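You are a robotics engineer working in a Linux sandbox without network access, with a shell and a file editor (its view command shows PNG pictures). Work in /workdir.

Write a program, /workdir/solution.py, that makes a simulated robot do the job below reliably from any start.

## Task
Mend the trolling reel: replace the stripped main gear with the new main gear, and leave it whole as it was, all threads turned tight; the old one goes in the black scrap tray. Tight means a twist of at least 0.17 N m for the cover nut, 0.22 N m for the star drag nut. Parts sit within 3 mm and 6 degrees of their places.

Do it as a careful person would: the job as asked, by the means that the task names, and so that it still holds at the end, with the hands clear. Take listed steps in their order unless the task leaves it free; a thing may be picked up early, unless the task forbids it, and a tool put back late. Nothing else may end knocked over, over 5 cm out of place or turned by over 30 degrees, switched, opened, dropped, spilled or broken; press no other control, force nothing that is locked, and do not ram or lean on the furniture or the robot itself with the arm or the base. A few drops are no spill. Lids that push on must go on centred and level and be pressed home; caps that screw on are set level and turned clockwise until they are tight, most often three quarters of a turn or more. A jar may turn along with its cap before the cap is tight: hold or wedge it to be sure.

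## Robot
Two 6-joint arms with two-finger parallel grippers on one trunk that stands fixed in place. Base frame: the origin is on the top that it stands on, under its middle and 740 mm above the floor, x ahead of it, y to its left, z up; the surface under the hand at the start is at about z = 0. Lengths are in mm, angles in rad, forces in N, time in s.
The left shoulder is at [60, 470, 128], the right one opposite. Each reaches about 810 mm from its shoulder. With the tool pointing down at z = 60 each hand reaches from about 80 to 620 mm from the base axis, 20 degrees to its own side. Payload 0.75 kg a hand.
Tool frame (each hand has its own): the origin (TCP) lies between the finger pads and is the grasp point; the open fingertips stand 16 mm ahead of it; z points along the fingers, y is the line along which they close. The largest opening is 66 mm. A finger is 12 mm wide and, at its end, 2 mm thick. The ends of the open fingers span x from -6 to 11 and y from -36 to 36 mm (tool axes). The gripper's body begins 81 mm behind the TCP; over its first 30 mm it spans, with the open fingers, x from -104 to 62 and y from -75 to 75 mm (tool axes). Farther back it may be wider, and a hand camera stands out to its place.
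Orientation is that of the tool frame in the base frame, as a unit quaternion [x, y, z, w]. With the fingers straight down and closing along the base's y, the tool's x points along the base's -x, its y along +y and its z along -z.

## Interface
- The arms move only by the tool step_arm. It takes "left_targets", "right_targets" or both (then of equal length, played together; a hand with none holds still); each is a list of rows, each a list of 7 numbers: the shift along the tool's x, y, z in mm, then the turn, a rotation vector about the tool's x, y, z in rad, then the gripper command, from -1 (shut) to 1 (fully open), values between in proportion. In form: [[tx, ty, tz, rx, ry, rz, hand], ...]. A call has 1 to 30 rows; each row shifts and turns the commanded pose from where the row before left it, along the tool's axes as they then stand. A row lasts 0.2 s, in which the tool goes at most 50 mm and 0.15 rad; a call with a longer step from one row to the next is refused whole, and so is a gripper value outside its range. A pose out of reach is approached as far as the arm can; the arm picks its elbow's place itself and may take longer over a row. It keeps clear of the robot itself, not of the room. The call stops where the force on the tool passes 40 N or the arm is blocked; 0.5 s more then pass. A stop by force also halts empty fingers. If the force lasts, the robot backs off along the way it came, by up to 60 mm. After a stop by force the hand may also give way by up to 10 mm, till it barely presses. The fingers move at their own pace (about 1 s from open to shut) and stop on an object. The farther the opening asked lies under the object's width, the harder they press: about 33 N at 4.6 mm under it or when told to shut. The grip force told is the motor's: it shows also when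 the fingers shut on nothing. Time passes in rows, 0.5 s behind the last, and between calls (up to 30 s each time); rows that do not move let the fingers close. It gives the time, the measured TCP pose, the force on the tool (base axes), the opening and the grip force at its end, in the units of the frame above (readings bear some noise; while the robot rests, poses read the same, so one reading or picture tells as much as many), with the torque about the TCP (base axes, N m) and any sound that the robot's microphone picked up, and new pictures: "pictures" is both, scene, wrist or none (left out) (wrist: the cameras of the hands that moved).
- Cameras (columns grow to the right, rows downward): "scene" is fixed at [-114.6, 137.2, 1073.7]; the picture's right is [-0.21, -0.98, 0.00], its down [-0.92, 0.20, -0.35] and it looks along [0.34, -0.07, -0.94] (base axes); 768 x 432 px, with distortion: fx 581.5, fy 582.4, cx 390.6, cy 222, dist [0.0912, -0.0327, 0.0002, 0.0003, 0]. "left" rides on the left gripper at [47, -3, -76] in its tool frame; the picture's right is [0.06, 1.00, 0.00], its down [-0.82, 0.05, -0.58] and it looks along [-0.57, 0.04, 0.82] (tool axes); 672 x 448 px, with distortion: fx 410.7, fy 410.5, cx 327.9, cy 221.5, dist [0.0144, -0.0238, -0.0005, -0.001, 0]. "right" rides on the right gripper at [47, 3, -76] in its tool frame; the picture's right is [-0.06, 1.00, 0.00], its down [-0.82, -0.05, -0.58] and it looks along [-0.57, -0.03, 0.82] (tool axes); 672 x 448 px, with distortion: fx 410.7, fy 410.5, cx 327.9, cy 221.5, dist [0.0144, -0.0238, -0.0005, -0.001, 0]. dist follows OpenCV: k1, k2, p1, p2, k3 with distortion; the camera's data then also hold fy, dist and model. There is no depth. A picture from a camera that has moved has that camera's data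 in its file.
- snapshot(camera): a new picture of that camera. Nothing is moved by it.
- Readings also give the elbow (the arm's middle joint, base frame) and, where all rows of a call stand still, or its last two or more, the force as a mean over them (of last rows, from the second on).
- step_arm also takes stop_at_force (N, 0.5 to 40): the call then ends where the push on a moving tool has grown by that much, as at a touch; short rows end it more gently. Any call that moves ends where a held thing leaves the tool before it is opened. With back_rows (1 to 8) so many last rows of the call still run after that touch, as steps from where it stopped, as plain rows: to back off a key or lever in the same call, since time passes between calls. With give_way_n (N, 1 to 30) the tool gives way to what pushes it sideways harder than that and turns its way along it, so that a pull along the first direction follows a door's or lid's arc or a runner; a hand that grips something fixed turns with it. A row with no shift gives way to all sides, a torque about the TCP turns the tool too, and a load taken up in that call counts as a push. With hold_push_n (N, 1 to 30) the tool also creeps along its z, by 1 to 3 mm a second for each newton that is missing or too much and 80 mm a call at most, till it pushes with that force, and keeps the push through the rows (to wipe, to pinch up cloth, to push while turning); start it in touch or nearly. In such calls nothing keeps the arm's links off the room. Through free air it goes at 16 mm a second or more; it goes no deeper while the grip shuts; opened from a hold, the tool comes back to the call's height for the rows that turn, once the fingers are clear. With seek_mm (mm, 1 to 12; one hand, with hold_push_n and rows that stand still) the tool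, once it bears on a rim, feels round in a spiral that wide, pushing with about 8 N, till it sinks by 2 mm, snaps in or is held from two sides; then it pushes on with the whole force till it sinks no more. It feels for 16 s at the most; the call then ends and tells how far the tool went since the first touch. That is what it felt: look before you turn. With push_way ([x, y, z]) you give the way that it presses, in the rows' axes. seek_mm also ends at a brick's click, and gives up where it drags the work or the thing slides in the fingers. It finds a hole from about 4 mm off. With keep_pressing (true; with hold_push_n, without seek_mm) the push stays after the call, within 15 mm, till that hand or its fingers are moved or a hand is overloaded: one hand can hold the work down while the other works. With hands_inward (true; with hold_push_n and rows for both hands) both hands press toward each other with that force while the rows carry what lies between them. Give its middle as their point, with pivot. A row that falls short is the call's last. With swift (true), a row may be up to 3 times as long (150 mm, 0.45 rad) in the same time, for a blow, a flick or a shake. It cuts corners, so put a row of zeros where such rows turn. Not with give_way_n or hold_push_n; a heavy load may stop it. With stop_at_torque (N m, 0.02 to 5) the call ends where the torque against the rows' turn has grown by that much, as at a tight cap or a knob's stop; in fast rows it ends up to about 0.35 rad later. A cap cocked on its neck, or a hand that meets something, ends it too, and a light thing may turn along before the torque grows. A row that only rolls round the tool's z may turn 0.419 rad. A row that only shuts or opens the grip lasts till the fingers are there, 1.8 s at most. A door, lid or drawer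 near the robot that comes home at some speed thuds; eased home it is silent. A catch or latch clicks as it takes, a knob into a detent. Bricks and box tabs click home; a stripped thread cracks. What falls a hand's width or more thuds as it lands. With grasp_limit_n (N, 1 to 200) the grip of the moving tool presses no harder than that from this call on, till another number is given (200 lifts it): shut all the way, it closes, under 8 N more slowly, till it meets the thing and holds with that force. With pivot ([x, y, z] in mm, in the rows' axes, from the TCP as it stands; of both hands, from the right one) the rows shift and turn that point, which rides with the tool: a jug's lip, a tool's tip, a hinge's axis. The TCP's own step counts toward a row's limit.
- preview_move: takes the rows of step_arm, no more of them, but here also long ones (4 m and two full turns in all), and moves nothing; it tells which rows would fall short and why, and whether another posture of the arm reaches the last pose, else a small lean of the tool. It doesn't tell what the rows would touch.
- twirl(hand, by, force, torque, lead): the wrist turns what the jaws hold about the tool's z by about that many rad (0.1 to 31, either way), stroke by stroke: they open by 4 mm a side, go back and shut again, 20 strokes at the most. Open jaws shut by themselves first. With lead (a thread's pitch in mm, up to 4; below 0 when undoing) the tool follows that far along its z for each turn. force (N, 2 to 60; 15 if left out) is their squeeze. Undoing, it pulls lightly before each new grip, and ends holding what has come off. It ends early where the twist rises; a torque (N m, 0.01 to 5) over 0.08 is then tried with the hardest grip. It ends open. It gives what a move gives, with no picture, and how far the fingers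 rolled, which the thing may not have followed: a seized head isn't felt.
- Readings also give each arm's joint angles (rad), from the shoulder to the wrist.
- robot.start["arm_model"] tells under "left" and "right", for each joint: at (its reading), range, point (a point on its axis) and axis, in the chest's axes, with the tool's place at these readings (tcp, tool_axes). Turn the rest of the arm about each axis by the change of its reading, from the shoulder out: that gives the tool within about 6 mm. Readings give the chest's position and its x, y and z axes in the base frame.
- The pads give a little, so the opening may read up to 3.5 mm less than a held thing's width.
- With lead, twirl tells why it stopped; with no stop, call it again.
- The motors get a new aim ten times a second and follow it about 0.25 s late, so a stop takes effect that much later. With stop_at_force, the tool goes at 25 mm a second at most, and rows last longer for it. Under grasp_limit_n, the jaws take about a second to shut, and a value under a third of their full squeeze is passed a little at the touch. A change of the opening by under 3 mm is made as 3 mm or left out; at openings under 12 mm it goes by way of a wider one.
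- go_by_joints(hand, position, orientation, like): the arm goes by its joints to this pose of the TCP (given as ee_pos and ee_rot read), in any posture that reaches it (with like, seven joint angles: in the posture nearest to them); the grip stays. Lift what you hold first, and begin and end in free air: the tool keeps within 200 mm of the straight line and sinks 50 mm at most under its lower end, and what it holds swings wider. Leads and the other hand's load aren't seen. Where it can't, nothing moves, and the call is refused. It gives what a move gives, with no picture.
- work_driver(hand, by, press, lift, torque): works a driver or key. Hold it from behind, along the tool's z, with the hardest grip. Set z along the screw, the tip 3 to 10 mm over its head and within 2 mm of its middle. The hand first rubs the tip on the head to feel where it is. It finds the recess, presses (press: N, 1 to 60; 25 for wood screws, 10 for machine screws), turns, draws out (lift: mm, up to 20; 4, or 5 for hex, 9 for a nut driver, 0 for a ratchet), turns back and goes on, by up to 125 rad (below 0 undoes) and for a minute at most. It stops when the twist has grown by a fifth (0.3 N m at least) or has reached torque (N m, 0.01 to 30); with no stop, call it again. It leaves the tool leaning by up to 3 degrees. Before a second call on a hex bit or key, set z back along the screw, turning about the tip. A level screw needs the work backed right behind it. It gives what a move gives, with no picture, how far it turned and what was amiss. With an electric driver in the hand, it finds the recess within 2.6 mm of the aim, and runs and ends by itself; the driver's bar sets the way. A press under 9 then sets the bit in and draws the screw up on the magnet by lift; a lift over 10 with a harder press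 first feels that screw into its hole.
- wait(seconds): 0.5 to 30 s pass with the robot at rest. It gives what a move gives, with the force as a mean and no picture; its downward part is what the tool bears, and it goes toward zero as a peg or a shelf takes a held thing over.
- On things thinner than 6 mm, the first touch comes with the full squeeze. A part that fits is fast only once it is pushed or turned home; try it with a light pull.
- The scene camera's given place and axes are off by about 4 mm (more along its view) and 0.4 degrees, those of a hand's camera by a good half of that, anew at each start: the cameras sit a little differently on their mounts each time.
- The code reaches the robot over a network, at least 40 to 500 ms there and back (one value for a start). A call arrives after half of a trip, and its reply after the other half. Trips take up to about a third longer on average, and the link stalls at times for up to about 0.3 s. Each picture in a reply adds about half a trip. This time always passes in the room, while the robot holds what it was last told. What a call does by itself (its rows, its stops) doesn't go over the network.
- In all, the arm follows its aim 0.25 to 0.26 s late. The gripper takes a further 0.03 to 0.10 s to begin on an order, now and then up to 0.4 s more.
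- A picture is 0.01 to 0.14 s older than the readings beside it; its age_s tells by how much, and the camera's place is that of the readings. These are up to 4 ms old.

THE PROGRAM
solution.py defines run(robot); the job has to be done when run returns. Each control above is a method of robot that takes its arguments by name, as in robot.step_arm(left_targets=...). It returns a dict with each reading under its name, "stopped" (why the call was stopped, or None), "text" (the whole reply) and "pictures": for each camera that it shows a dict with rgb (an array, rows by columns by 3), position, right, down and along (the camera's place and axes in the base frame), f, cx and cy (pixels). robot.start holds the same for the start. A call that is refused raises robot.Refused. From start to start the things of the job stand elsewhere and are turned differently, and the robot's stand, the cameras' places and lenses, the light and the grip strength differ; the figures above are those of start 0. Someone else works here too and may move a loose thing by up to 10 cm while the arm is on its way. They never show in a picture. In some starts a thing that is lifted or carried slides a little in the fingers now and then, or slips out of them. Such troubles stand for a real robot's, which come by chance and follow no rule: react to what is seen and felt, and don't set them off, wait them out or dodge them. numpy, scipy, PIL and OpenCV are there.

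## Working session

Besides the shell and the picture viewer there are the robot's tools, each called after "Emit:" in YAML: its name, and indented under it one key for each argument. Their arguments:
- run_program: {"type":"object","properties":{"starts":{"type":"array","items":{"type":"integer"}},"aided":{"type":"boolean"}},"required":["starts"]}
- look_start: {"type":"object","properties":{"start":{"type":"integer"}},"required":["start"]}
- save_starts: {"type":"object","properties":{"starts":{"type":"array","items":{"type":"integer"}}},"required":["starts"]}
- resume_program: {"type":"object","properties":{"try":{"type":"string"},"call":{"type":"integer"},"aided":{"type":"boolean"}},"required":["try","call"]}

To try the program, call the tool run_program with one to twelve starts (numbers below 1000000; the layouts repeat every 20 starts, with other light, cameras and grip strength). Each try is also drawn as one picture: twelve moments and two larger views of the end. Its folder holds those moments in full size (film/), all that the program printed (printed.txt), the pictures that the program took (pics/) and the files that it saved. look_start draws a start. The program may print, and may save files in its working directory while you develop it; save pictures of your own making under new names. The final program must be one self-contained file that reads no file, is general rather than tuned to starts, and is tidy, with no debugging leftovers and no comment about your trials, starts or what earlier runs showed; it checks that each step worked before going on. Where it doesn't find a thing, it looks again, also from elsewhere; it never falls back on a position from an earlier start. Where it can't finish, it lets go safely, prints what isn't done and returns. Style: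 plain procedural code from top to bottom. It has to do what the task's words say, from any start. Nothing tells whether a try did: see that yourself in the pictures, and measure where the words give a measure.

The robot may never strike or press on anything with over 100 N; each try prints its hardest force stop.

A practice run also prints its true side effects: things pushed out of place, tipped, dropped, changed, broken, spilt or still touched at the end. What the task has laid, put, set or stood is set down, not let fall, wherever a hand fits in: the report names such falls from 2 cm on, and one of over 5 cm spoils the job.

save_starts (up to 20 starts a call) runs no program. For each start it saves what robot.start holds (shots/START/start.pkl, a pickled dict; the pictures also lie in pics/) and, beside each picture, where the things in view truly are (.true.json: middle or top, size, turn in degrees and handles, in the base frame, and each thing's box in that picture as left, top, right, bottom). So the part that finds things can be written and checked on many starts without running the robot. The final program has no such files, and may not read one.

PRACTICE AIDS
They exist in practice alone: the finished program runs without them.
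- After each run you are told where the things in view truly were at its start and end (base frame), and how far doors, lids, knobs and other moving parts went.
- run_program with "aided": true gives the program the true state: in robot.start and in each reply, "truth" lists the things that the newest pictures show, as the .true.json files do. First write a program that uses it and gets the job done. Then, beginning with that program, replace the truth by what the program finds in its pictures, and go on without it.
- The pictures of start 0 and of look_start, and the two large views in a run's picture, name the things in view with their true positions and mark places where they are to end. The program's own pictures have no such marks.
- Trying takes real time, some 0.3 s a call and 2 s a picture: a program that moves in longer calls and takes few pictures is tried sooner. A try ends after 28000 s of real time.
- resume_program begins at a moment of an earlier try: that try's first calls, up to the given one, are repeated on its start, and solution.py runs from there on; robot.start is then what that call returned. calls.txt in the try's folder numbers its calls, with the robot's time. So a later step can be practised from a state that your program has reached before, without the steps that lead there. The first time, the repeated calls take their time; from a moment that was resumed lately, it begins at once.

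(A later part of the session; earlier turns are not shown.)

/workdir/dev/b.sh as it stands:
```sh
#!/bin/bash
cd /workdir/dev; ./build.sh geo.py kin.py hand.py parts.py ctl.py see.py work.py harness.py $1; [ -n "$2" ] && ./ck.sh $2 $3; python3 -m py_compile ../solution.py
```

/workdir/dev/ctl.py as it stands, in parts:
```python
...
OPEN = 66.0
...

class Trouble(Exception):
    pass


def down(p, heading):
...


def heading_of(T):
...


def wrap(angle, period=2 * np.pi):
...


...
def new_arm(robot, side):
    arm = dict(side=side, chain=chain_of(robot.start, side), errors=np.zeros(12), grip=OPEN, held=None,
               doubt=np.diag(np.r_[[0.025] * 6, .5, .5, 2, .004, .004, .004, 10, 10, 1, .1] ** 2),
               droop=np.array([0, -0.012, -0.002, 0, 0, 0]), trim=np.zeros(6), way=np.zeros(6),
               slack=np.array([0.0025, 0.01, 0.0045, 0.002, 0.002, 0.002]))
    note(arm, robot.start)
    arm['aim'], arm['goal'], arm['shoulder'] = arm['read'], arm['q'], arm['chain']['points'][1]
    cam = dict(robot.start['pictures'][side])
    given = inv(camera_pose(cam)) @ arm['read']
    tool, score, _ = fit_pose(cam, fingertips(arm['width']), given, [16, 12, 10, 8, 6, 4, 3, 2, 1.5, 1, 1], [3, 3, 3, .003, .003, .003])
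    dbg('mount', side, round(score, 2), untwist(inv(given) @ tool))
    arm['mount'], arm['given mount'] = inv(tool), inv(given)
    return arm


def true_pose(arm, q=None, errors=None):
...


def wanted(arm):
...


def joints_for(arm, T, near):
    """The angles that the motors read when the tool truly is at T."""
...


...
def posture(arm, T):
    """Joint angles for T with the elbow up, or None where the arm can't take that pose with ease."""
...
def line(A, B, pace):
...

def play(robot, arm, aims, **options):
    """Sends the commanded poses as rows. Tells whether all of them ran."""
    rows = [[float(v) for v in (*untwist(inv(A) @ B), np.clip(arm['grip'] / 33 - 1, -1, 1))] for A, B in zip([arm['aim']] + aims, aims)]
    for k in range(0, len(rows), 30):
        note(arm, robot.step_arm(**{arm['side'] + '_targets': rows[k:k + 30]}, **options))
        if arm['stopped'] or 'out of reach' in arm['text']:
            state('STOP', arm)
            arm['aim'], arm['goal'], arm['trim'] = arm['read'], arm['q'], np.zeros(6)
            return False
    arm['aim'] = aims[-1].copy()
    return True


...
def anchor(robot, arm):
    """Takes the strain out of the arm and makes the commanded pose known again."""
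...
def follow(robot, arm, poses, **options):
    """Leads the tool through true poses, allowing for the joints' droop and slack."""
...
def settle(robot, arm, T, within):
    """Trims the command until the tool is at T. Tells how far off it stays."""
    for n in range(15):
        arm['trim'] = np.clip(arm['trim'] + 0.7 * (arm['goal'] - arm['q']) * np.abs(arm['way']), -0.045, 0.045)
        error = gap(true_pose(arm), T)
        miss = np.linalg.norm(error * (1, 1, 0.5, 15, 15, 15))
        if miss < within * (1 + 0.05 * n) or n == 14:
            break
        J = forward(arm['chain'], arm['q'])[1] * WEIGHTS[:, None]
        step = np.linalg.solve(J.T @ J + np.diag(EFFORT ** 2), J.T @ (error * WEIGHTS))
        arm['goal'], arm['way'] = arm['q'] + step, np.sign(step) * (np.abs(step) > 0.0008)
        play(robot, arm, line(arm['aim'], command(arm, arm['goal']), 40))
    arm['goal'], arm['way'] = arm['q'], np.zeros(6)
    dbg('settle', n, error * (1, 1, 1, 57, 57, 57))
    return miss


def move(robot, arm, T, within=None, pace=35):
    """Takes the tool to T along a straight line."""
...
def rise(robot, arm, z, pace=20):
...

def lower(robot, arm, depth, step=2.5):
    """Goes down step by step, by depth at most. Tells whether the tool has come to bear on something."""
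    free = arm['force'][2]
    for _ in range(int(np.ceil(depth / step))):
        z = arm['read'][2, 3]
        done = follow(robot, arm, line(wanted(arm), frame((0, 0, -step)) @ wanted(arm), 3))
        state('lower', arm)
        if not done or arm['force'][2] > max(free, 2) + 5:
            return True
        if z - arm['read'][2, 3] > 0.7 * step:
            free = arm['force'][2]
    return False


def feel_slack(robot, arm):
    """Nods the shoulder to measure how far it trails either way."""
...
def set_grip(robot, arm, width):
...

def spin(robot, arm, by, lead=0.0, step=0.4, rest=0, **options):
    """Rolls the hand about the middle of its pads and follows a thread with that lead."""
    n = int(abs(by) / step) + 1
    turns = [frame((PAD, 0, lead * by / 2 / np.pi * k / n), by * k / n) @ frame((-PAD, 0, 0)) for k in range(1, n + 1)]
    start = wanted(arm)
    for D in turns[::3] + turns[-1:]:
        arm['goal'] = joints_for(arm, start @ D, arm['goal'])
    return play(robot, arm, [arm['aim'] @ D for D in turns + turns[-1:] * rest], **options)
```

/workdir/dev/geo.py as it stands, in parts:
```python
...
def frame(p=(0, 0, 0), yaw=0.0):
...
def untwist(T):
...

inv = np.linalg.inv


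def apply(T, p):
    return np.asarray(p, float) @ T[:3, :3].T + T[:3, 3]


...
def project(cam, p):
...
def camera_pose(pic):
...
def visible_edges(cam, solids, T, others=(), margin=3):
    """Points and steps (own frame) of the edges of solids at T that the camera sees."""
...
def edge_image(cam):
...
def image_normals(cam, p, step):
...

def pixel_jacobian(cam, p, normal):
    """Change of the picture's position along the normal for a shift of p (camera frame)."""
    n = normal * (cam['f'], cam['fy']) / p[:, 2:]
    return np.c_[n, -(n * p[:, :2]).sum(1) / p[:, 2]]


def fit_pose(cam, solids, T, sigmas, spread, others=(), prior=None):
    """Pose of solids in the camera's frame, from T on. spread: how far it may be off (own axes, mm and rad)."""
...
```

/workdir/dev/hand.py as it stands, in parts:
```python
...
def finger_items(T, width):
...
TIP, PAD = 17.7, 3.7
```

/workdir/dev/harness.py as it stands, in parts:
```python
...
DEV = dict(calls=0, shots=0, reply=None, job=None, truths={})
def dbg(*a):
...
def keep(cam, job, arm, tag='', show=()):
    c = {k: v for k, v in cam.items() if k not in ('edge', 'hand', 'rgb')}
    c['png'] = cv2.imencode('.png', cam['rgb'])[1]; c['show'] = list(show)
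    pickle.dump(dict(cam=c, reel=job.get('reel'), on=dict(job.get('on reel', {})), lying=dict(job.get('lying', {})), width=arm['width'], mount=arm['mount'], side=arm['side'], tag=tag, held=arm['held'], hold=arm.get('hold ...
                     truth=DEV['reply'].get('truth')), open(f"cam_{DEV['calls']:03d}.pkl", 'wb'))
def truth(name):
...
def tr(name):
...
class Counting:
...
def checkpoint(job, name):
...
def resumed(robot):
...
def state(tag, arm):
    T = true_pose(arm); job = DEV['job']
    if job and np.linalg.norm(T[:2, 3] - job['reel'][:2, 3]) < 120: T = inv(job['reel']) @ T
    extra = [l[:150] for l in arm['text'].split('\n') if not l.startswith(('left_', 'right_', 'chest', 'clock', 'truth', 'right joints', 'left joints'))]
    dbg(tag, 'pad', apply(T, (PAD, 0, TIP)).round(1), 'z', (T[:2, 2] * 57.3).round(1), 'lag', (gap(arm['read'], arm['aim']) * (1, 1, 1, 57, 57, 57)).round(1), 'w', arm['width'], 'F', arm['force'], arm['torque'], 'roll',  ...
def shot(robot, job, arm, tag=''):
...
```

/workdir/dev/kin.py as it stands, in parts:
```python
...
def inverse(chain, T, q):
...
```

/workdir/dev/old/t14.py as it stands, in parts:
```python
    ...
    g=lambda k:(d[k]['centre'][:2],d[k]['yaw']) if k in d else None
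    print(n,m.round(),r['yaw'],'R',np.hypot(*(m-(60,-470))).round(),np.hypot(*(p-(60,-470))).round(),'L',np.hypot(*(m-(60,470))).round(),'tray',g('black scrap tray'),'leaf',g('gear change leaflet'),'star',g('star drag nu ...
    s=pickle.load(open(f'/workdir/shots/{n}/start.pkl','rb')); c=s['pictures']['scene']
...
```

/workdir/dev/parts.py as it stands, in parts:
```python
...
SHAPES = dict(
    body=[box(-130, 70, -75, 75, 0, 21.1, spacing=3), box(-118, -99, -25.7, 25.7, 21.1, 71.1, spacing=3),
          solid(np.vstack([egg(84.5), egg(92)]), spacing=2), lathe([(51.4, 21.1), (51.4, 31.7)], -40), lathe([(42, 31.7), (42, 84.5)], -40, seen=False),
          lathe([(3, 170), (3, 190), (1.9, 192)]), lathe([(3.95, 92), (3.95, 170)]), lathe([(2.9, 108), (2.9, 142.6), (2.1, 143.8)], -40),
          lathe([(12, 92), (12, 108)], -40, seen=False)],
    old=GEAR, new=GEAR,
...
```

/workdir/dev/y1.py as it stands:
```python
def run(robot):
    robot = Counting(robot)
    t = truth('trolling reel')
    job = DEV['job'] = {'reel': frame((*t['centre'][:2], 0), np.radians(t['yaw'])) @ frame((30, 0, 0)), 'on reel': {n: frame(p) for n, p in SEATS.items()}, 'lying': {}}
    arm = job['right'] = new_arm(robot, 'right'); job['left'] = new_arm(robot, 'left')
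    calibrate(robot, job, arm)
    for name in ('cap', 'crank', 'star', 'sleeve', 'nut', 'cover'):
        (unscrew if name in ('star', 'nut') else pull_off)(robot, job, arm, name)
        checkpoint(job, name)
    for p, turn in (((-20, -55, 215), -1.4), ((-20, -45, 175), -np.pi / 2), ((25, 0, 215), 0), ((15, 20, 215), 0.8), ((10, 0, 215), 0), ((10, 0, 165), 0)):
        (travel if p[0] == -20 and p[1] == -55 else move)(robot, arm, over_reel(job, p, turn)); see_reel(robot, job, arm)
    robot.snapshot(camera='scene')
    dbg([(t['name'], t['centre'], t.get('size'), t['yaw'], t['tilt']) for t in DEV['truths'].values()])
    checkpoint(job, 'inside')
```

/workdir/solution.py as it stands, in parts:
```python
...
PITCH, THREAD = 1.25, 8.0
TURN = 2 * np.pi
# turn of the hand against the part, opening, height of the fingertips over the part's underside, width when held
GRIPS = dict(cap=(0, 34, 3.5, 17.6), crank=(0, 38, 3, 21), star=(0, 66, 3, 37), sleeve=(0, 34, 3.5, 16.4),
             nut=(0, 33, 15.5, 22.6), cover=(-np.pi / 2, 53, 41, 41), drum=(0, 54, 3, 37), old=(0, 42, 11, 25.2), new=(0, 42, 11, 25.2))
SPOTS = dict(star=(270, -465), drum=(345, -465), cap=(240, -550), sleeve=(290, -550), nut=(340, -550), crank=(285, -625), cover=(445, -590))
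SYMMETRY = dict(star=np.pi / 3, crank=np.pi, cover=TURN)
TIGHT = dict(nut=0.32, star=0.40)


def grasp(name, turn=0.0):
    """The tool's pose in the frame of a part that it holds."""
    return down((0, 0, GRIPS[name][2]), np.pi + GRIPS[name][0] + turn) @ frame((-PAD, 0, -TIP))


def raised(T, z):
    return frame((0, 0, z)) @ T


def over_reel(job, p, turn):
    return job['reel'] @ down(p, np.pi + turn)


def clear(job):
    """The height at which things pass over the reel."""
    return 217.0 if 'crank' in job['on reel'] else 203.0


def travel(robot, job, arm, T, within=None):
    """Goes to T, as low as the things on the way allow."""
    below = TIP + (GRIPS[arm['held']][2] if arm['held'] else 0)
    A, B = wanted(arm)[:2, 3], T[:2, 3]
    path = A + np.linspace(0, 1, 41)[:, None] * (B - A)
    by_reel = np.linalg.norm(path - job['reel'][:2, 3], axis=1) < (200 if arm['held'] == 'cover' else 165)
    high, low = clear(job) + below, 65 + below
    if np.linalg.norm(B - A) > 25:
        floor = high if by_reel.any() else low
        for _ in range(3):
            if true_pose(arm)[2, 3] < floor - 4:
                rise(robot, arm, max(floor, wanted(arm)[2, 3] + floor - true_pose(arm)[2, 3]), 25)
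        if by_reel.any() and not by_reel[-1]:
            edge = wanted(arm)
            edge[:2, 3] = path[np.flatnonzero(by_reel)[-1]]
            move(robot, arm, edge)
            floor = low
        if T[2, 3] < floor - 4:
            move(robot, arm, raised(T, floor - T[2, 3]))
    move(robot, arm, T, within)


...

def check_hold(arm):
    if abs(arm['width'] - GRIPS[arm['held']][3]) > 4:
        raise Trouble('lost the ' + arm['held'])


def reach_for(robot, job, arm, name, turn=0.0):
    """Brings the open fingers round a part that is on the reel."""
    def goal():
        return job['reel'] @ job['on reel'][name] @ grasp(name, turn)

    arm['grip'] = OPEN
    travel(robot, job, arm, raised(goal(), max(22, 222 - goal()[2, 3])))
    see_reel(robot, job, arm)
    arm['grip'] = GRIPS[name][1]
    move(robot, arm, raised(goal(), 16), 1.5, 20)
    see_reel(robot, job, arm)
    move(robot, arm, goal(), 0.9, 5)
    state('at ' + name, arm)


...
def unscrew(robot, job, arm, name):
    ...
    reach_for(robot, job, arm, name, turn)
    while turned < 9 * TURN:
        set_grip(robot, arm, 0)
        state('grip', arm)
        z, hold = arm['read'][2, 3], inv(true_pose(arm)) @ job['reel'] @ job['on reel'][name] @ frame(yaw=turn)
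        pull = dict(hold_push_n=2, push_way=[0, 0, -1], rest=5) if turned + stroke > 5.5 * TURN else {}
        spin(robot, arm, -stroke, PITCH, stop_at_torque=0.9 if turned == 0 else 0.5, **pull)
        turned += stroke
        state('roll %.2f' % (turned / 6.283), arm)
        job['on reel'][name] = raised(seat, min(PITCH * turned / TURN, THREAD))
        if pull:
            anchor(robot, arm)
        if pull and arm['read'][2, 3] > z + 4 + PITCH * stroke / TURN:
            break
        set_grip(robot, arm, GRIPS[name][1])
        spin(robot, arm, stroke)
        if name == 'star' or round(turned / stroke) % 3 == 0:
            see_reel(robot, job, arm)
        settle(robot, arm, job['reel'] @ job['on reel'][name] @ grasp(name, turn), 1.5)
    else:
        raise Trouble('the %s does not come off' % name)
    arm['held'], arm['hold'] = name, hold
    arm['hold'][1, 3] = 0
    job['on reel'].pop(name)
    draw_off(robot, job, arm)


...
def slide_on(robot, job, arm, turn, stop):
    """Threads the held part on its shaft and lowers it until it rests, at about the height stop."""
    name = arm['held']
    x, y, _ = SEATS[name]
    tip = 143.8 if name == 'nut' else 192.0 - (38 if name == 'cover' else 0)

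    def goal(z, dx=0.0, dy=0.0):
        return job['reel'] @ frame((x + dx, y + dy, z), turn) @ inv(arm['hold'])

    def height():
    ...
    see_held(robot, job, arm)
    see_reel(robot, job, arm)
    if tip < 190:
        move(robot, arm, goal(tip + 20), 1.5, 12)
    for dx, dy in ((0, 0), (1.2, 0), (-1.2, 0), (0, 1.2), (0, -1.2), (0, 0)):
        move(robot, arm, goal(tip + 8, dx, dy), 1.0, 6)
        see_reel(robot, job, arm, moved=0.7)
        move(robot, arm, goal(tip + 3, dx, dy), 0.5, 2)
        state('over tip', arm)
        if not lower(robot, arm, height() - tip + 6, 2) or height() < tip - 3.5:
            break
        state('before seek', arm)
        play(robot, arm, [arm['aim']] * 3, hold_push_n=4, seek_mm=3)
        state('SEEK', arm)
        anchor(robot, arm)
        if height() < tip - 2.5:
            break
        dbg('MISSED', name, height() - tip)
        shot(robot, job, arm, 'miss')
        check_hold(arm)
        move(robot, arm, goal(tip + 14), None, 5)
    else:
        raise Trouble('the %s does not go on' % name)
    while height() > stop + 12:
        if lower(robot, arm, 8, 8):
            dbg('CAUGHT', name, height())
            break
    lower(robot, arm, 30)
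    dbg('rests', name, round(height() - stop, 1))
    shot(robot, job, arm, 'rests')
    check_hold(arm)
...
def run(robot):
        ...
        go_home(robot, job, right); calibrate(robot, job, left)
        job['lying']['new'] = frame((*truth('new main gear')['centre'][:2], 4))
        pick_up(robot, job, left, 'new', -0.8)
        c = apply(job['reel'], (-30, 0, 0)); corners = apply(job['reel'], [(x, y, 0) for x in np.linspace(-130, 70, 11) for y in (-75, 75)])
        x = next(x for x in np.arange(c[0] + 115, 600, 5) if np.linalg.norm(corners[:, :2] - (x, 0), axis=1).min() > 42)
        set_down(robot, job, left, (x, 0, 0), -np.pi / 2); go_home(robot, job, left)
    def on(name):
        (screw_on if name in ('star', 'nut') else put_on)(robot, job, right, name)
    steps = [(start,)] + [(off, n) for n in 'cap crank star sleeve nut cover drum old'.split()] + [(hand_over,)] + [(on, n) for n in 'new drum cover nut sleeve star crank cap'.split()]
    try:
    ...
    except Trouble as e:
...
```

View /workdir/v/a.png

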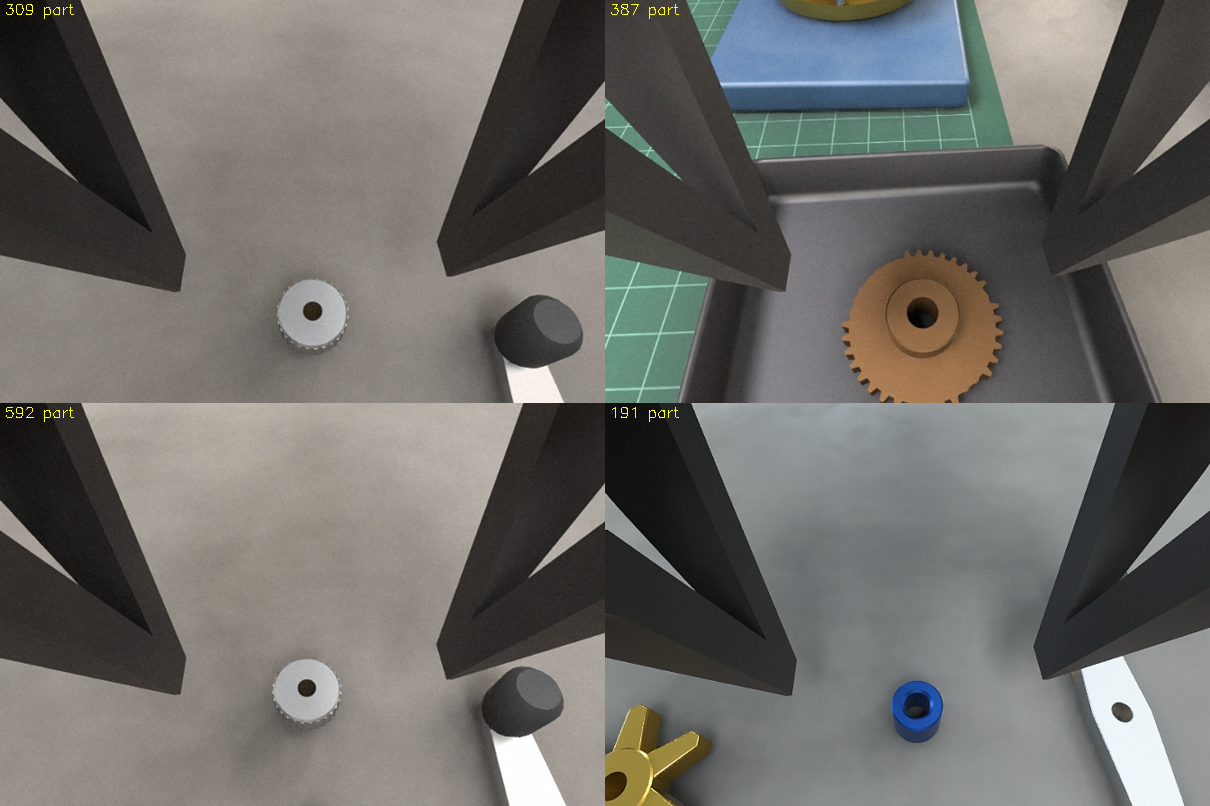

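```bash
cd /workdir/dev && cp work.py old/work_026.py && cp see.py old/see_026.py && cp ctl.py old/ctl_026.py && python3 - <<'E'
s=open('ctl.py').read()
s=s.replace('''class Trouble(Exception):
    pass
''','''class Trouble(Exception):
    """A step did not work out."""
''')
s=s.replace('''            arm['aim'], arm['goal'], arm['trim'] = arm['read'], arm['q'], np.zeros(6)
            return False
    arm['aim'] = aims[-1].copy()
    return True
''','''            arm['aim'], arm['goal'], arm['way'] = arm['read'], arm['q'], np.zeros(6)
            check_hold(arm)
            return False
    arm['aim'] = aims[-1].copy()
    check_hold(arm)
    return True
''')
s=s.replace('''def play(''','''def check_hold(arm):
    if arm['held'] and (arm['width'] < PARTS[arm['held']]['width'] - 5 or 'left the tool' in (arm['stopped'] or '')):
        raise Trouble('the %s is not in the fingers' % arm['held'])


def play(''')
s=s.replace("error * (1, 1, 0.5, 15, 15, 15)","error * (1, 1, 0.5, 35, 35, 25)")
a=s.index('def spin(')
s=s[:a]+'''def roll(robot, arm, by):
    """Rolls the open hand quickly about the middle of its pads."""
    n = int(abs(by) / 0.4) + 1
    turns = [frame((PAD, 0, 0), by * k / n) @ frame((-PAD, 0, 0)) for k in range(1, n + 1)]
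    start = wanted(arm)
    for D in turns[::3] + turns[-1:]:
        arm['goal'] = joints_for(arm, start @ D, arm['goal'])
    arm['way'] = np.zeros(6)
    play(robot, arm, [arm['aim'] @ D for D in turns])


def screw(robot, arm, hold, by, step=0.13, rest=0, **options):
    """Turns the hand clockwise about the upright axis of a part at hold, and follows the thread."""
    start = wanted(arm)
    axis = frame(apply(start, hold[:3, 3]))
    angles = np.linspace(0, by, int(abs(by) / step) + 2)[1:]
    return follow(robot, arm, [axis @ frame((0, 0, -PITCH * a / TURN), -a) @ inv(axis) @ start for a in np.r_[angles, [by] * rest]], **options)
'''
s=s.replace('''def lower(robot, arm, depth, step=2.5):''','''def lower(robot, arm, depth, step=2.5):''')
open('ctl.py','w').write(s)

s=open('parts.py').read()
a=s.index('SEATS =')
s=s[:a]+'''TURN = 2 * np.pi
PITCH, THREAD = 1.25, 8.0
SHAFT_TOP, STUB_TOP = 192.0, 143.8


def part(seat, tips, width, opening, spot, across=0.0, period=None, tight=None):
    """seat: its place on the reel. tips: the fingertips' height over its underside. width: the opening when it is held.
    across: the hand's turn against it. period: the turn after which it looks the same. tight: the twist to give it."""
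    return dict(seat=frame(seat), tips=tips, width=width, opening=opening, spot=spot, across=across, period=period, tight=tight)


PARTS = dict(
    cap=part((0, 0, 180), 3.5, 17.6, 34, (240, -550)),
    crank=part((0, 0, 170), 2, 21, 38, (285, -625), period=np.pi),
    star=part((0, 0, 158), 3, 37, 66, (270, -465), period=np.pi / 3, tight=0.40),
    sleeve=part((0, 0, 142), 3.5, 16.4, 34, (290, -550)),
    nut=part((-40, 0, 130), 15.5, 22.6, 33, (340, -550), tight=0.30),
    cover=part((0, 0, 92), 41, 41, 53, (445, -590), across=-np.pi / 2, period=TURN),
    drum=part((0, 0, 114), 2.5, 36.6, 54, (345, -465)),
    old=part((0, 0, 96), 10.5, 25.2, 42, None),
    new=part((0, 0, 96), 10.5, 25.2, 42, (345, -465)))
'''
open('parts.py','w').write(s)

s=open('geo.py').read()
s=s.replace('''inv = np.linalg.inv
''','''inv = np.linalg.inv


def yaw_of(T):
    return np.arctan2(T[1, 0], T[0, 0])
''')
s=s.replace('''def pixel_jacobian''','''def edge_maps(cam, spread):
    """For 12 directions, how well each pixel lies on an edge with that normal, beyond the clutter round it."""
    if ('maps', spread) not in cam:
        gx, gy = (cv2.Sobel(edge_image(cam), cv2.CV_32F, dx, 1 - dx) / 8 for dx in (1, 0))
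        xx, xy, yy = (gx * gx).sum(2), (gx * gy).sum(2), (gy * gy).sum(2)
        strength, angle = (xx + yy) / (xx + yy + 0.035 ** 2), np.arctan2(2 * xy, xx - yy)
        disk = cv2.getStructuringElement(cv2.MORPH_ELLIPSE, (2 * spread - 1, 2 * spread - 1))
        maps = []
        for k in range(12):
            m = cv2.dilate((strength * np.maximum(np.cos(angle - k * np.pi / 6), 0) ** 3).astype(np.float32), disk)
            maps.append(np.pad(cv2.GaussianBlur(m, (0, 0), 0.5 * spread) - 0.6 * cv2.GaussianBlur(m, (0, 0), 6 + 2 * spread), 1))
        cam['maps', spread] = np.array(maps)
    return cam['maps', spread]


def scan(cam, solids, T, shifts, spread, others=(), most=120):
    """How well the edges of solids match the picture at T (camera frame) after each of the shifts."""
    own, step = visible_edges(cam, solids, T, others, -200)
    if len(own) < 8:
        return np.zeros(len(shifts))
    pick = np.linspace(0, len(own) - 1, min(most, len(own))).astype(int)
    p = apply(T, own[pick])
    _, normal, share = image_normals(cam, p, step[pick] @ T[:3, :3].T)
    kind = np.round(np.arctan2(normal[:, 1], normal[:, 0]) * 12 / np.pi).astype(int) % 12
    maps = edge_maps(cam, spread)
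    uv = project(cam, (shifts[:, None] + p).reshape(-1, 3)).reshape(len(shifts), -1, 2)
    uv = np.clip(uv + 1.5, 0, (maps.shape[2] - 1, maps.shape[1] - 1)).astype(int)
    return maps[kind, uv[..., 1], uv[..., 0]] @ share / share.sum()


def pixel_jacobian''')
open('geo.py','w').write(s)
E
cat > see.py <<'E'
from ctl import *

REEL_TOP = frame((0, 0, 150))
WIDE = (10, 10, 8, 8, 6, 6, 4, 4, 3, 3, 2, 2)
NEAR = (6, 6, 4, 3, 3, 2, 2, 1.5, 1.5)


def look(robot, arm):
    """A picture from the hand, with the camera's true pose and what the hand hides."""
    cam = dict(robot.snapshot(camera=arm['side'])['pictures'][arm['side']])
    cam['q'] = inverse(arm['chain'], camera_pose(cam) @ inv(arm['given mount']), arm['q'])
    cam['T'] = true_pose(arm, cam['q']) @ arm['mount']
    cam['hand'] = finger_items(inv(arm['mount']), arm['width'])
    return cam


def placed(solids, T):
    out = []
    for s in solids:
        e, R = s['edges'], T[:3, :3]
        s = dict(s, points=apply(T, s['points']), edges=np.c_[apply(T, e[:, :3]), e[:, 3:6] @ R.T, e[:, 6:9] @ R.T, e[:, 9:12] @ R.T, e[:, 12]])
        if s['planes'] is not None:
            normals = s['planes'][:, :3] @ R.T
            s.update(planes=np.c_[normals, s['planes'][:, 3] - normals @ T[:3, 3]], middle=apply(T, s['middle']))
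        out.append(s)
    return out


def reel_shape(job, without=None):
    return SHAPES['body'] + [s for name, T in job['on'].items() if name != without for s in placed(SHAPES[name], T)]


def grid(reach, step, heights=(0,)):
    """Level shifts of up to reach."""
    a = np.arange(-(reach // step), reach // step + 1) * step
    return np.array([(x, y, z) for x in a for y in a for z in heights if np.hypot(x, y) <= reach])


def best_match(cam, solids, P, shifts, turns, spread, others):
    """The pose P (base frame), shifted and turned about its own z so that it suits the picture best, in the camera's frame."""
    view = inv(cam['T'])
    scores = [scan(cam, solids, view @ P @ frame(yaw=turn), shifts @ view[:3, :3].T, spread, others) for turn in turns]
    k, i = np.unravel_index(np.argmax(scores), np.shape(scores))
    return view @ frame(shifts[i]) @ P @ frame(yaw=turns[k])


def learn(arm, q, seen, H, moved):
    """Kalman step on the arm's joint and tool errors and the reel's place, from the reel's top seen in the camera's frame.
    Tells whether what was seen is credible."""
    def miss(x):
        R = arm['reel'] @ frame(x[12:15], x[15]) @ REEL_TOP
        return untwist(inv(seen) @ inv(true_pose(arm, q, x[:12]) @ arm['mount']) @ R)

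    P = arm['doubt'] + np.diag(np.r_[np.zeros(12), moved, moved, min(moved / 3, 0.7), moved / 80] ** 2)
    x = np.r_[arm['errors'], 0, 0, 0, 0]
    r = miss(x)
    J = np.transpose([(miss(x + 1e-4 * d) - r) / 1e-4 for d in np.eye(16)])
    S = inv(J @ P @ J.T + inv(H) + np.diag(np.square([.3, .3, .3, .003, .003, .003])))
    dbg('surprise', round(r @ S @ r, 1))
    if r @ S @ r > 60:
        return False
    K = P @ J.T @ S
    x -= K @ r
    arm['doubt'] = P - K @ J @ P
    arm['errors'], arm['reel'] = x[:12], arm['reel'] @ frame(x[12:15], x[15])
    return True


def see_reel(robot, job, arm, name=None, moved=1.5):
    """Fits the reel in a new picture, and then by itself the named part on it. Tells whether they were there."""
    cam = look(robot, arm)
    solids = placed(reel_shape(job, name), inv(REEL_TOP))
    hand = cam['hand'] + ([(SHAPES[arm['held']], inv(arm['mount']) @ arm['hold'])] if arm['held'] else [])
    found = False
    for reach in (0, 24):
        others = hand + ([(SHAPES[name], inv(cam['T']) @ arm['reel'] @ job['on'][name])] if name else [])
        guess = inv(cam['T']) @ arm['reel'] @ REEL_TOP
        if reach or moved > 5:
            guess = best_match(cam, solids, arm['reel'] @ REEL_TOP, grid(max(reach, 20), 2.0), (-0.1, -0.05, 0, 0.05, 0.1), 3, others)
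        seen, score, H = fit_pose(cam, solids, guess, WIDE if reach or moved > 5 else NEAR, [8, 8, 8, .05, .05, .05], others)
        dbg('see', name, reach, round(score, 2), untwist(inv(inv(cam['T']) @ arm['reel'] @ REEL_TOP) @ seen) * (1, 1, 1, 57, 57, 57), len(visible_edges(cam, solids, seen, others)[0]))
        found = score > 0.68 and learn(arm, cam['q'], seen, H, max(moved, reach / 2))
        if found or arm['held']:
            break
    cam['T'] = true_pose(arm, cam['q']) @ arm['mount']
    if found and name:
        found = see_fitted(job, arm, cam, name)
    keep(cam, job, arm)
    return found


def see_fitted(job, arm, cam, name, heights=(-3, 3)):
    """Finds how high on its shaft a part sits and how it is turned."""
    others = cam['hand'] + [(reel_shape(job, name), inv(cam['T']) @ arm['reel'])]
    period = PARTS[name]['period']
    turns = np.arange(-period / 2, period / 2, 0.04) if period and name != 'cover' else (0,)
    guess = best_match(cam, SHAPES[name], arm['reel'] @ job['on'][name], grid(0, 1, np.arange(heights[0], heights[1] + 0.1, 0.75)), turns, 3, others)
    seen, score, _ = fit_pose(cam, SHAPES[name], guess, NEAR, [0.3, 0.3, 2, 0.01, 0.01, 0.05 if period else 0.001], others)
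    P = inv(arm['reel']) @ cam['T'] @ seen
    dbg('fitted', name, round(score, 2), untwist(inv(PARTS[name]['seat']) @ P) * (1, 1, 1, 57, 57, 57))
    if score > 0.6:
        job['on'][name] = frame((*PARTS[name]['seat'][:2, 3], P[2, 3]), yaw_of(P))
    return score > 0.6


def see_held(robot, arm):
    """Finds how the part sits in the fingers."""
    cam, name = look(robot, arm), arm['held']
    tool, P = inv(arm['mount']), true_pose(arm, cam['q']) @ arm['hold']
    slid = best_match(cam, SHAPES[name], P, grid(0, 1, np.arange(-9, 4, 0.75)), (0,), 3, cam['hand']) @ inv(arm['hold'])
    moved = np.linalg.norm(untwist(inv(tool) @ slid)) > 2.1
    seen, score, _ = fit_pose(cam, placed(SHAPES[name], arm['hold']), slid if moved else tool, NEAR,
                              [0.25, 0.2, 1.5 if moved else 0.4, .003, .02 if moved else .005, .01], cam['hand'])
    dbg('held', name, round(score, 2), 'MOVED' if moved else '', untwist(inv(tool) @ seen) * (1, 1, 1, 57, 57, 57))
    if score > 0.6:
        arm['hold'] = inv(tool) @ seen @ arm['hold']
    keep(cam, DEV['job'], arm, 'held', [(name, tool @ arm['hold'])])
    return score > 0.6


def see_part(robot, job, arm, name, reach):
    """Fits a part that lies within reach of where it is thought to be."""
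    cam = look(robot, arm)
    turns = (-0.1, 0, 0.1) if PARTS[name]['period'] else (0,)
    guess = best_match(cam, SHAPES[name], job['lying'][name], grid(reach, 1.5), turns, 3, cam['hand'])
    seen, score, _ = fit_pose(cam, SHAPES[name], guess, NEAR, [8, 8, 1, .005, .005, .1], cam['hand'])
    dbg('part', name, round(score, 2), untwist(inv(job['lying'][name]) @ cam['T'] @ seen) * (1, 1, 1, 57, 57, 57), (cam['T'] @ seen)[:3, 3])
    if score > 0.65:
        job['lying'][name] = cam['T'] @ seen
    keep(cam, job, arm, 'part', [(name, seen)])
    return score > 0.65
E
cat > work.py <<'E'
from see import *

STAR_PLAY = 41.0


def raised(T, z):
    return frame((0, 0, z)) @ T


def grasp(name, turn=0.0):
    """The tool's pose in the frame of a part that it holds from above."""
    return down((0, 0, PARTS[name]['tips']), np.pi + PARTS[name]['across'] + turn) @ frame((-PAD, 0, -TIP))


def overhang(arm):
    """How far the fingers, or what they hold, reach below the TCP."""
    if not arm['held']:
        return TIP
    T = wanted(arm)
    return max(TIP, T[2, 3] - min(apply(T @ arm['hold'], s['points'])[:, 2].min() for s in SHAPES[arm['held']]))


def clear(job):
    """The height at which things pass over the reel."""
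    return 218.0 if 'crank' in job['on'] else 205.0


def rise_to(robot, arm, z, pace=25):
    """Goes straight up until the TCP truly is at z or higher."""
    for _ in range(3):
        if true_pose(arm)[2, 3] < z - 2.5:
            rise(robot, arm, max(z, wanted(arm)[2, 3] + z - true_pose(arm)[2, 3]), pace)


def travel(robot, job, arm, T, within=None):
    """Goes to T, as low as the things on the way allow."""
    A, B = wanted(arm)[:2, 3], T[:2, 3]
    path = A + np.linspace(0, 1, 41)[:, None] * (B - A)
    by_reel = np.linalg.norm(path - arm['reel'][:2, 3], axis=1) < (200 if arm['held'] == 'cover' else 165)
    high, low = clear(job) + overhang(arm), 65 + overhang(arm)
    if np.linalg.norm(B - A) > 25:
        floor = high if by_reel.any() else low
        rise_to(robot, arm, floor)
        if by_reel.any() and not by_reel[-1]:
            edge = wanted(arm)
            edge[:2, 3] = path[np.flatnonzero(by_reel)[-1]]
            move(robot, arm, edge)
            floor = low
        if T[2, 3] < floor - 4:
            move(robot, arm, raised(T, floor - T[2, 3]))
    move(robot, arm, T, within)


def go_home(robot, arm):
    rise_to(robot, arm, 245)
    move(robot, arm, down((300, arm['shoulder'][1], 300), 0))


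def calibrate(robot, job, arm):
    """Looks at the reel from several sides, to learn where it stands and how the arm's readings err."""
    views = (((15, -35, 262), -0.9), ((20, 0, 255), 0), ((15, 20, 255), 0.7), ((0, -30, 245), -1.5))
    side = frame() if arm['side'] == 'right' else frame((-40, 0, 0), np.pi)
    good = 0
    for n, (p, turn) in enumerate(views):
        move(robot, arm, arm['reel'] @ side @ down(p, np.pi + turn))
        if n == 0:
            feel_slack(robot, arm)
        good += see_reel(robot, job, arm, moved=1.5 if good else 10)
    dbg('errors', np.degrees(arm['errors'][:6]), arm['errors'][6:9], arm['reel'][:3, 3])
    if good < 3:
        raise Trouble('the reel is not where it was seen')


def check_reel(robot, job, arm, name=None):
    if not (see_reel(robot, job, arm, name) or see_reel(robot, job, arm, name)):
        raise Trouble('the %s is not seen in its place' % (name or 'reel'))


def reach_for(robot, job, arm, name, turn=0.0):
    """Brings the open fingers round a part that is on the reel."""
    def goal():
        return arm['reel'] @ job['on'][name] @ grasp(name, turn)

    arm['grip'] = OPEN
    travel(robot, job, arm, raised(goal(), max(22, 226 - goal()[2, 3])))
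    check_reel(robot, job, arm, name)
    arm['grip'] = PARTS[name]['opening']
    move(robot, arm, raised(goal(), 16), 1.5, 20)
    see_reel(robot, job, arm, name)
    move(robot, arm, goal(), 1.0, 5)
    state('at ' + name, arm)


def shut_on(robot, arm, name, P):
    """Grips the part that is at P. Gives its pose in the tool's frame."""
    set_grip(robot, arm, 0)
    state('grip ' + name, arm)
    if not -4 < arm['width'] - PARTS[name]['width'] < (11 if name == 'star' else 4):
        raise Trouble('the fingers have missed the ' + name)
    hold = inv(true_pose(arm)) @ P
    hold[1, 3] = 0
    anchor(robot, arm)
    return hold


def draw_off(robot, job, arm, name, hold):
    """Lifts a gripped part off its shaft."""
    arm['held'], arm['hold'] = name, hold
    del job['on'][name]
    rise(robot, arm, wanted(arm)[2, 3] + 14, 3)
    state('drawn', arm)
    if name == 'cover':
        rise(robot, arm, wanted(arm)[2, 3] + 60, 8)
    rise_to(robot, arm, clear(job) + overhang(arm), 8)
    state('up', arm)
    see_held(robot, arm)


def let_go(robot, arm):
    name, arm['held'] = arm['held'], None
    anchor(robot, arm)
    set_grip(robot, arm, PARTS[name]['opening'])
    state('open', arm)


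def set_down(robot, job, arm, p, heading=0.0):
    name = arm['held']

    def goal(z):
        T = down((0, 0, 0), heading)
        T[:3, 3] = p - apply(T, arm['hold'][:3, 3])
        return raised(T, z)

    travel(robot, job, arm, goal(34))
    see_held(robot, arm)
    move(robot, arm, goal(9), 2.5, 8)
    if not lower(robot, arm, 30):
        raise Trouble('the %s finds nothing to stand on' % name)
    P = true_pose(arm) @ arm['hold']
    job['lying'][name] = frame(P[:3, 3], yaw_of(P))
    dbg('set', name, P[:3, 3])
    let_go(robot, arm)
    rise(robot, arm, wanted(arm)[2, 3] + 45, 10)
    set_grip(robot, arm, OPEN)
    see_part(robot, job, arm, name, 15)


def pull_off(robot, job, arm, name):
    reach_for(robot, job, arm, name)
    draw_off(robot, job, arm, name, shut_on(robot, arm, name, arm['reel'] @ job['on'][name]))


def stroke_of(job, arm, name, way):
    """The hand's turn against a nut at which a stroke begins, and the stroke's length. way: 1 to do up, -1 to undo."""
    if name == 'nut':
        return way * 0.9 - yaw_of(job['on'].get(name, frame())), 1.8
    notch = np.pi / 3
    wrist = posture(arm, arm['reel'] @ job['on'].get(name, PARTS[name]['seat']) @ grasp(name))[5] * way
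    back = np.floor((2.8 + wrist) / notch) * notch
    return way * back, 2.8 - wrist + back


def regrip(robot, job, arm, name, by, way, sight):
    """Lets go of a nut that has turned by that much and goes back for the next stroke. Gives that stroke's length."""
    seat = PARTS[name]['seat']
    P = job['on'][name] @ frame((0, 0, -PITCH * by / TURN), -by if name == 'star' else 0)
    P[2, 3] = np.clip(P[2, 3], seat[2, 3], seat[2, 3] + THREAD)
    job['on'][name] = P
    turn, stroke = stroke_of(job, arm, name, way)
    set_grip(robot, arm, PARTS[name]['opening'])
    roll(robot, arm, posture(arm, arm['reel'] @ P @ grasp(name, turn))[5] - arm['goal'][5])
    if sight:
        check_reel(robot, job, arm, name)
    move(robot, arm, arm['reel'] @ job['on'][name] @ grasp(name, turn), 1.3)
    return stroke


def engage(robot, job, arm, name, firm):
    """Closes on a nut for a stroke. The star is driven with some play unless it must be held."""
    P = arm['reel'] @ job['on'][name]
    if firm or name != 'star':
        return shut_on(robot, arm, name, P)
    set_grip(robot, arm, STAR_PLAY)
    state('play', arm)
    return inv(wanted(arm)) @ P


def unscrew(robot, job, arm, name):
    turn, stroke = stroke_of(job, arm, name, -1)
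    reach_for(robot, job, arm, name, turn)
    turned, left = 0.0, (PARTS[name]['seat'][2, 3] + THREAD - job['on'][name][2, 3]) / PITCH * TURN
    for n in range(40):
        pull = turned + stroke > left - 0.6 * TURN
        hold = engage(robot, job, arm, name, pull)
        z, wrist = arm['read'][2, 3], arm['q'][5]
        screw(robot, arm, hold, -stroke, stop_at_torque=0.9, **(dict(hold_push_n=2, push_way=[0, 0, -1], rest=5) if pull else {}))
        by = arm['q'][5] - wrist
        turned -= by
        state('roll %.2f' % (turned / 6.283), arm)
        if pull:
            anchor(robot, arm)
            if arm['read'][2, 3] > z + 4 - PITCH * by / TURN:
                return draw_off(robot, job, arm, name, hold)
        if turned > left + 3 * TURN:
            break
        stroke = regrip(robot, job, arm, name, by, -1, name == 'star' or n % 3 == 2)
    raise Trouble('the %s does not come off' % name)


def pick_up(robot, job, arm, name, heading=0.0):
    def place():
        P = job['lying'][name]
        turn, period = wrap(heading - heading_of(P @ grasp(name))), PARTS[name]['period']
        return frame(P[:3, 3], yaw_of(P) + (round(turn / period) * period if period else turn))

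    arm['grip'] = OPEN
    travel(robot, job, arm, raised(place() @ grasp(name), 55))
    if not see_part(robot, job, arm, name, 25):
        del job['lying'][name]
        raise Trouble('the %s is not where it was' % name)
    move(robot, arm, raised(place() @ grasp(name), 22), 1.5, 15)
    if not see_part(robot, job, arm, name, 6):
        del job['lying'][name]
        raise Trouble('the %s is not where it was' % name)
    arm['grip'] = PARTS[name]['opening']
    move(robot, arm, place() @ grasp(name), 0.9, 6)
    P = place()
    del job['lying'][name]
    arm['hold'], arm['held'] = shut_on(robot, arm, name, P), name
    rise(robot, arm, wanted(arm)[2, 3] + 20, 5)


def seek(robot, arm):
    """Lets the held part feel round on what it has caught on."""
    anchor(robot, arm)
    state('before seek', arm)
    play(robot, arm, [arm['aim']] * 3, hold_push_n=4, seek_mm=3)
    state('SEEK', arm)
    anchor(robot, arm)


def slide_on(robot, job, arm, turn, stop):
    """Threads the held part on its shaft and lowers it until it rests, at about the height stop."""
    name = arm['held']
    tip = STUB_TOP if name == 'nut' else SHAFT_TOP - (38 if name == 'cover' else 0)

    def goal(z):
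        return arm['reel'] @ frame((*PARTS[name]['seat'][:2, 3], z), turn) @ inv(arm['hold'])

    def height():
        return (inv(arm['reel']) @ true_pose(arm) @ arm['hold'])[2, 3]

    travel(robot, job, arm, goal(clear(job) + 8))
    for _ in range(3):
        move(robot, arm, goal(tip + 14), 1.5, 10)
        see_held(robot, arm)
        if name not in ('new', 'cover'):
            see_reel(robot, job, arm, moved=1.0)
        move(robot, arm, goal(tip + 3) @ frame(DEV.get('offset', (0, 0, 0))), 0.6, 3)
        state('over tip', arm)
        for _ in range(4):
            while not lower(robot, arm, 2, 2 if height() > tip - 3 else 7 if height() > stop + 12 else 2.5):
                if height() < stop - 9:
                    raise Trouble('the %s has passed its shaft' % name)
            if height() > stop + 2.5:
                see_held(robot, arm)
            dbg('rests', name, round(height() - stop, 1))
            if height() < stop + 2.5:
                return
            seek(robot, arm)
        if height() < tip - 4:
            return
        rise(robot, arm, wanted(arm)[2, 3] + 10, 4)
    raise Trouble('the %s does not go on' % name)


def leave(robot, job, arm, name):
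    """Opens the fingers, draws back and checks that the part sits in its place."""
    anchor(robot, arm)
    set_grip(robot, arm, PARTS[name]['opening'])
    rise(robot, arm, wanted(arm)[2, 3] + 20, 6)
    rise_to(robot, arm, 226, 15)
    set_grip(robot, arm, OPEN)
    check_reel(robot, job, arm, name)
    if abs(job['on'][name][2, 3] - PARTS[name]['seat'][2, 3]) > 2:
        raise Trouble('the %s is not down in its place' % name)


def put_on(robot, job, arm, name):
    seat = PARTS[name]['seat']
    slide_on(robot, job, arm, 0, seat[2, 3] + (name == 'cap'))
    if name == 'cap':
        for _ in range(10):
            follow(robot, arm, [raised(wanted(arm), -2)])
            state('press', arm)
            if 'snap' in arm['text'] or arm['force'][2] > 32:
                break
    job['on'][name], arm['held'] = seat, None
    leave(robot, job, arm, name)


def screw_on(robot, job, arm, name):
    seat = PARTS[name]['seat']
    turn, stroke = stroke_of(job, arm, name, 1)
    slide_on(robot, job, arm, turn, seat[2, 3] + THREAD)
    job['on'][name], hold, arm['held'] = raised(seat, THREAD) @ frame(yaw=turn if name == 'star' else 0), arm['hold'], None
    anchor(robot, arm)
    turned, running = 0.0, []
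    for n in range(40):
        push, wrist = job['on'][name][2, 3] > seat[2, 3] + THREAD - 1, arm['q'][5]
        done = screw(robot, arm, hold, stroke, stop_at_torque=0.15, **(dict(hold_push_n=2) if push else {}))
        by = arm['q'][5] - wrist
        turned += by
        state('roll %.2f' % (turned / 6.283), arm)
        if push:
            anchor(robot, arm)
        if not done:
            break
        running.append(arm['torque'][2])
        stroke = regrip(robot, job, arm, name, by, 1, name == 'star' or n % 3 == 2)
        hold = engage(robot, job, arm, name, job['on'][name][2, 3] > seat[2, 3] + THREAD - 1)
    job['on'][name] = frame(seat[:3, 3], yaw_of(job['on'][name]))
    regrip(robot, job, arm, name, by, 1, True)
    hold = engage(robot, job, arm, name, True)
    wrist = arm['q'][5]
    for _ in range(16):
        screw(robot, arm, hold, 0.05)
        state('tight', arm)
        shot(robot, job, arm, 'tight'); dbg('   truth', tr('cover nut' if name == 'nut' else 'star drag nut'), tr('trolling reel'))
        if arm['torque'][2] - np.median(running) > PARTS[name]['tight']:
            break
    job['on'][name] = job['on'][name] @ frame(yaw=wrist - arm['q'][5] if name == 'star' else 0)
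    leave(robot, job, arm, name)
E
python3 - <<'E'
s=open('/workdir/dev/ctl.py').read()
s=s.replace("""follow(robot, arm, line(wanted(arm), frame((0, 0, -step)) @ wanted(arm), 3))""","""follow(robot, arm, line(wanted(arm), frame((0, 0, -step)) @ wanted(arm), 3))""")
s=s.replace("""    free = arm['force'][2]
    for _ in range(int(np.ceil(depth / step))):""","""    free = arm.get('free', 2.0)
    for _ in range(int(np.ceil(depth / step))):""")
s=s.replace("""        if not done or arm['force'][2] > max(free, 2) + 5:
            return True
        if z - arm['read'][2, 3] > 0.7 * step:
            free = arm['force'][2]
""","""        if not done or arm['force'][2] > 8 and z - arm['read'][2, 3] < 0.8 * step or arm['force'][2] > 12:
            return True
""").replace("""    free = arm.get('free', 2.0)
""","")
open('/workdir/dev/ctl.py','w').write(s)
s=open('/workdir/dev/harness.py').read()
s=s.replace("if k not in ('edge', 'hand', 'rgb')}","if k not in ('edge', 'hand', 'rgb') and isinstance(k, str)}")
s=s.replace("reel=job.get('reel'), on=dict(job.get('on reel', {}))","reel=arm.get('reel'), on=dict(job.get('on', {}), body=np.eye(4))")
s=s.replace("if job and np.linalg.norm(T[:2, 3] - job['reel'][:2, 3]) < 120: T = inv(job['reel']) @ T","if 'reel' in arm and np.linalg.norm(T[:2, 3] - arm['reel'][:2, 3]) < 80: T = inv(arm['reel']) @ T")
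s=s.replace("extra = [l[:150] for","extra = [l[:300] for")
open('/workdir/dev/harness.py','w').write(s)
E
cat > y2.py <<'E'
NAMES = dict(cap='crank cap', crank='reel crank', star='star drag nut', sleeve='spacer sleeve', nut='cover nut', cover='side cover', drum='drag drum', old='stripped main gear', new='new main gear')
HALF = dict(cap=9, crank=17.5, star=6, sleeve=8, nut=12.5, cover=25, drum=5, old=9, new=9)
def run(robot):
    robot = Counting(robot); job = resumed(robot)
    if not job:
        t = truth('trolling reel')
        job = DEV['job'] = {'on': {n: p['seat'] for n, p in PARTS.items() if n != 'new'}, 'lying': {}, 'done': 0}
        job['right'] = new_arm(robot, 'right'); job['left'] = new_arm(robot, 'left')
        job['right']['reel'] = job['left']['reel'] = frame((*t['centre'][:2], 0), np.radians(t['yaw'])) @ frame((30, 0, 0))
    right, left = job['right'], job['left']
    def locate(name):
        DEV['truths'].pop(NAMES[name], None)
        for c in ('right', 'left', 'scene'):
            robot.snapshot(camera=c)
            if truth(NAMES[name]): break
        if not truth(NAMES[name]): go_home(robot, right); go_home(robot, left); robot.snapshot(camera='scene'); robot.snapshot(camera='right')
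        t = truth(NAMES[name]); print(DEV['calls'], 'located', name, tr(NAMES[name]), 'reel', tr('trolling reel')); dbg('LOCATED', name, t)
        if not t or t['tilt'] > 10 and not (name in ('sleeve', 'drum') and t['tilt'] > 170): raise KeyError('not upright')
        r = truth('trolling reel'); R = frame((*r['centre'][:2], 0), np.radians(r['yaw'])) @ frame((30, 0, 0))
        P = frame(np.subtract(t['centre'], (0, 0, HALF[name])), np.radians(t['yaw'])) @ frame((28 if name == 'cover' else 0, 0, 0))
        if P[2, 3] > 90 and np.linalg.norm((inv(R) @ P - PARTS[name]['seat'])[:2, 3]) < 4: job['on'][name] = frame((*PARTS[name]['seat'][:2, 3], P[2, 3]), yaw_of(inv(R) @ P))
        else: job['lying'][name] = P
    def start(name):
        go_home(robot, left); robot.snapshot(camera='scene'); calibrate(robot, job, right)
    def off(name):
        if name in job['on']: (unscrew if name in ('star', 'nut') else pull_off)(robot, job, right, name)
        else: pick_up(robot, job, right, name)
        if name == 'old': robot.snapshot(camera='scene')
        set_down(robot, job, right, (*PARTS[name]['spot'], 0) if name != 'old' else (*truth('black scrap tray')['centre'][:2], 4), 0 if name != 'old' else np.pi / 2)
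    def hand_over(name):
        go_home(robot, right)
        if not left.get('ok'): left['reel'] = right['reel']; calibrate(robot, job, left); left['ok'] = True
        pick_up(robot, job, left, 'new', -0.8)
        c = apply(left['reel'], (-30, 0, 0)); corners = apply(left['reel'], [(x, y, 0) for x in np.linspace(-130, 70, 11) for y in (-75, 75)])
        x = next(x for x in np.arange(c[0] + 115, 600, 5) if np.linalg.norm(corners[:, :2] - (x, 0), axis=1).min() > 42)
        set_down(robot, job, left, (x, 0, 0), -np.pi / 2); go_home(robot, left)
    def on(name):
        if name in job['on']: (unscrew if name in ('star', 'nut') else pull_off)(robot, job, right, name)
        else: pick_up(robot, job, right, name, np.pi / 2 if name == 'new' else 0)
        DEV['offset'] = dict(nut=(0, 1.8, 0), cap=(1.8, 0, 0)).get(name, (0, 0, 0))
        (screw_on if name in ('star', 'nut') else put_on)(robot, job, right, name)
    steps = [(start, 'cap')] + [(off, n) for n in 'cap crank star sleeve nut cover drum old'.split()] + [(hand_over, 'new')] + [(on, n) for n in 'new drum cover nut sleeve star crank cap'.split()]
    try:
        for f, name in steps[job['done']:]:
            for attempt in range(4):
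                try:
                    if name not in job['on'] and name not in job['lying']: locate(name)
                    f(name); break
                except Trouble as e:
                    arm = left if f is hand_over else right
                    print(DEV['calls'], 'TROUBLE', f.__name__, e, true_pose(arm)[:3, 3].round()); dbg('TROUBLE', e)
                    if arm['held'] and arm['width'] > PARTS[name]['width'] - 5 and 'left the tool' not in (arm['stopped'] or ''): raise
                    arm['held'] = None; anchor(robot, arm); set_grip(robot, arm, PARTS[name]['opening']); rise_to(robot, arm, 245, 10); set_grip(robot, arm, OPEN); shot(robot, job, arm, 'lost')
            else: raise Trouble('gave up')
            job['done'] += 1; checkpoint(job, f.__name__ + ' ' + name)
        go_home(robot, right); print('done', DEV['calls'])
    except (Trouble, KeyError) as e:
        print('END', e, DEV['calls'], 'step', job['done'])
    robot.snapshot(camera='scene'); robot.snapshot(camera='right')
E
./b.sh y2.py
```

```text
(no output)
```

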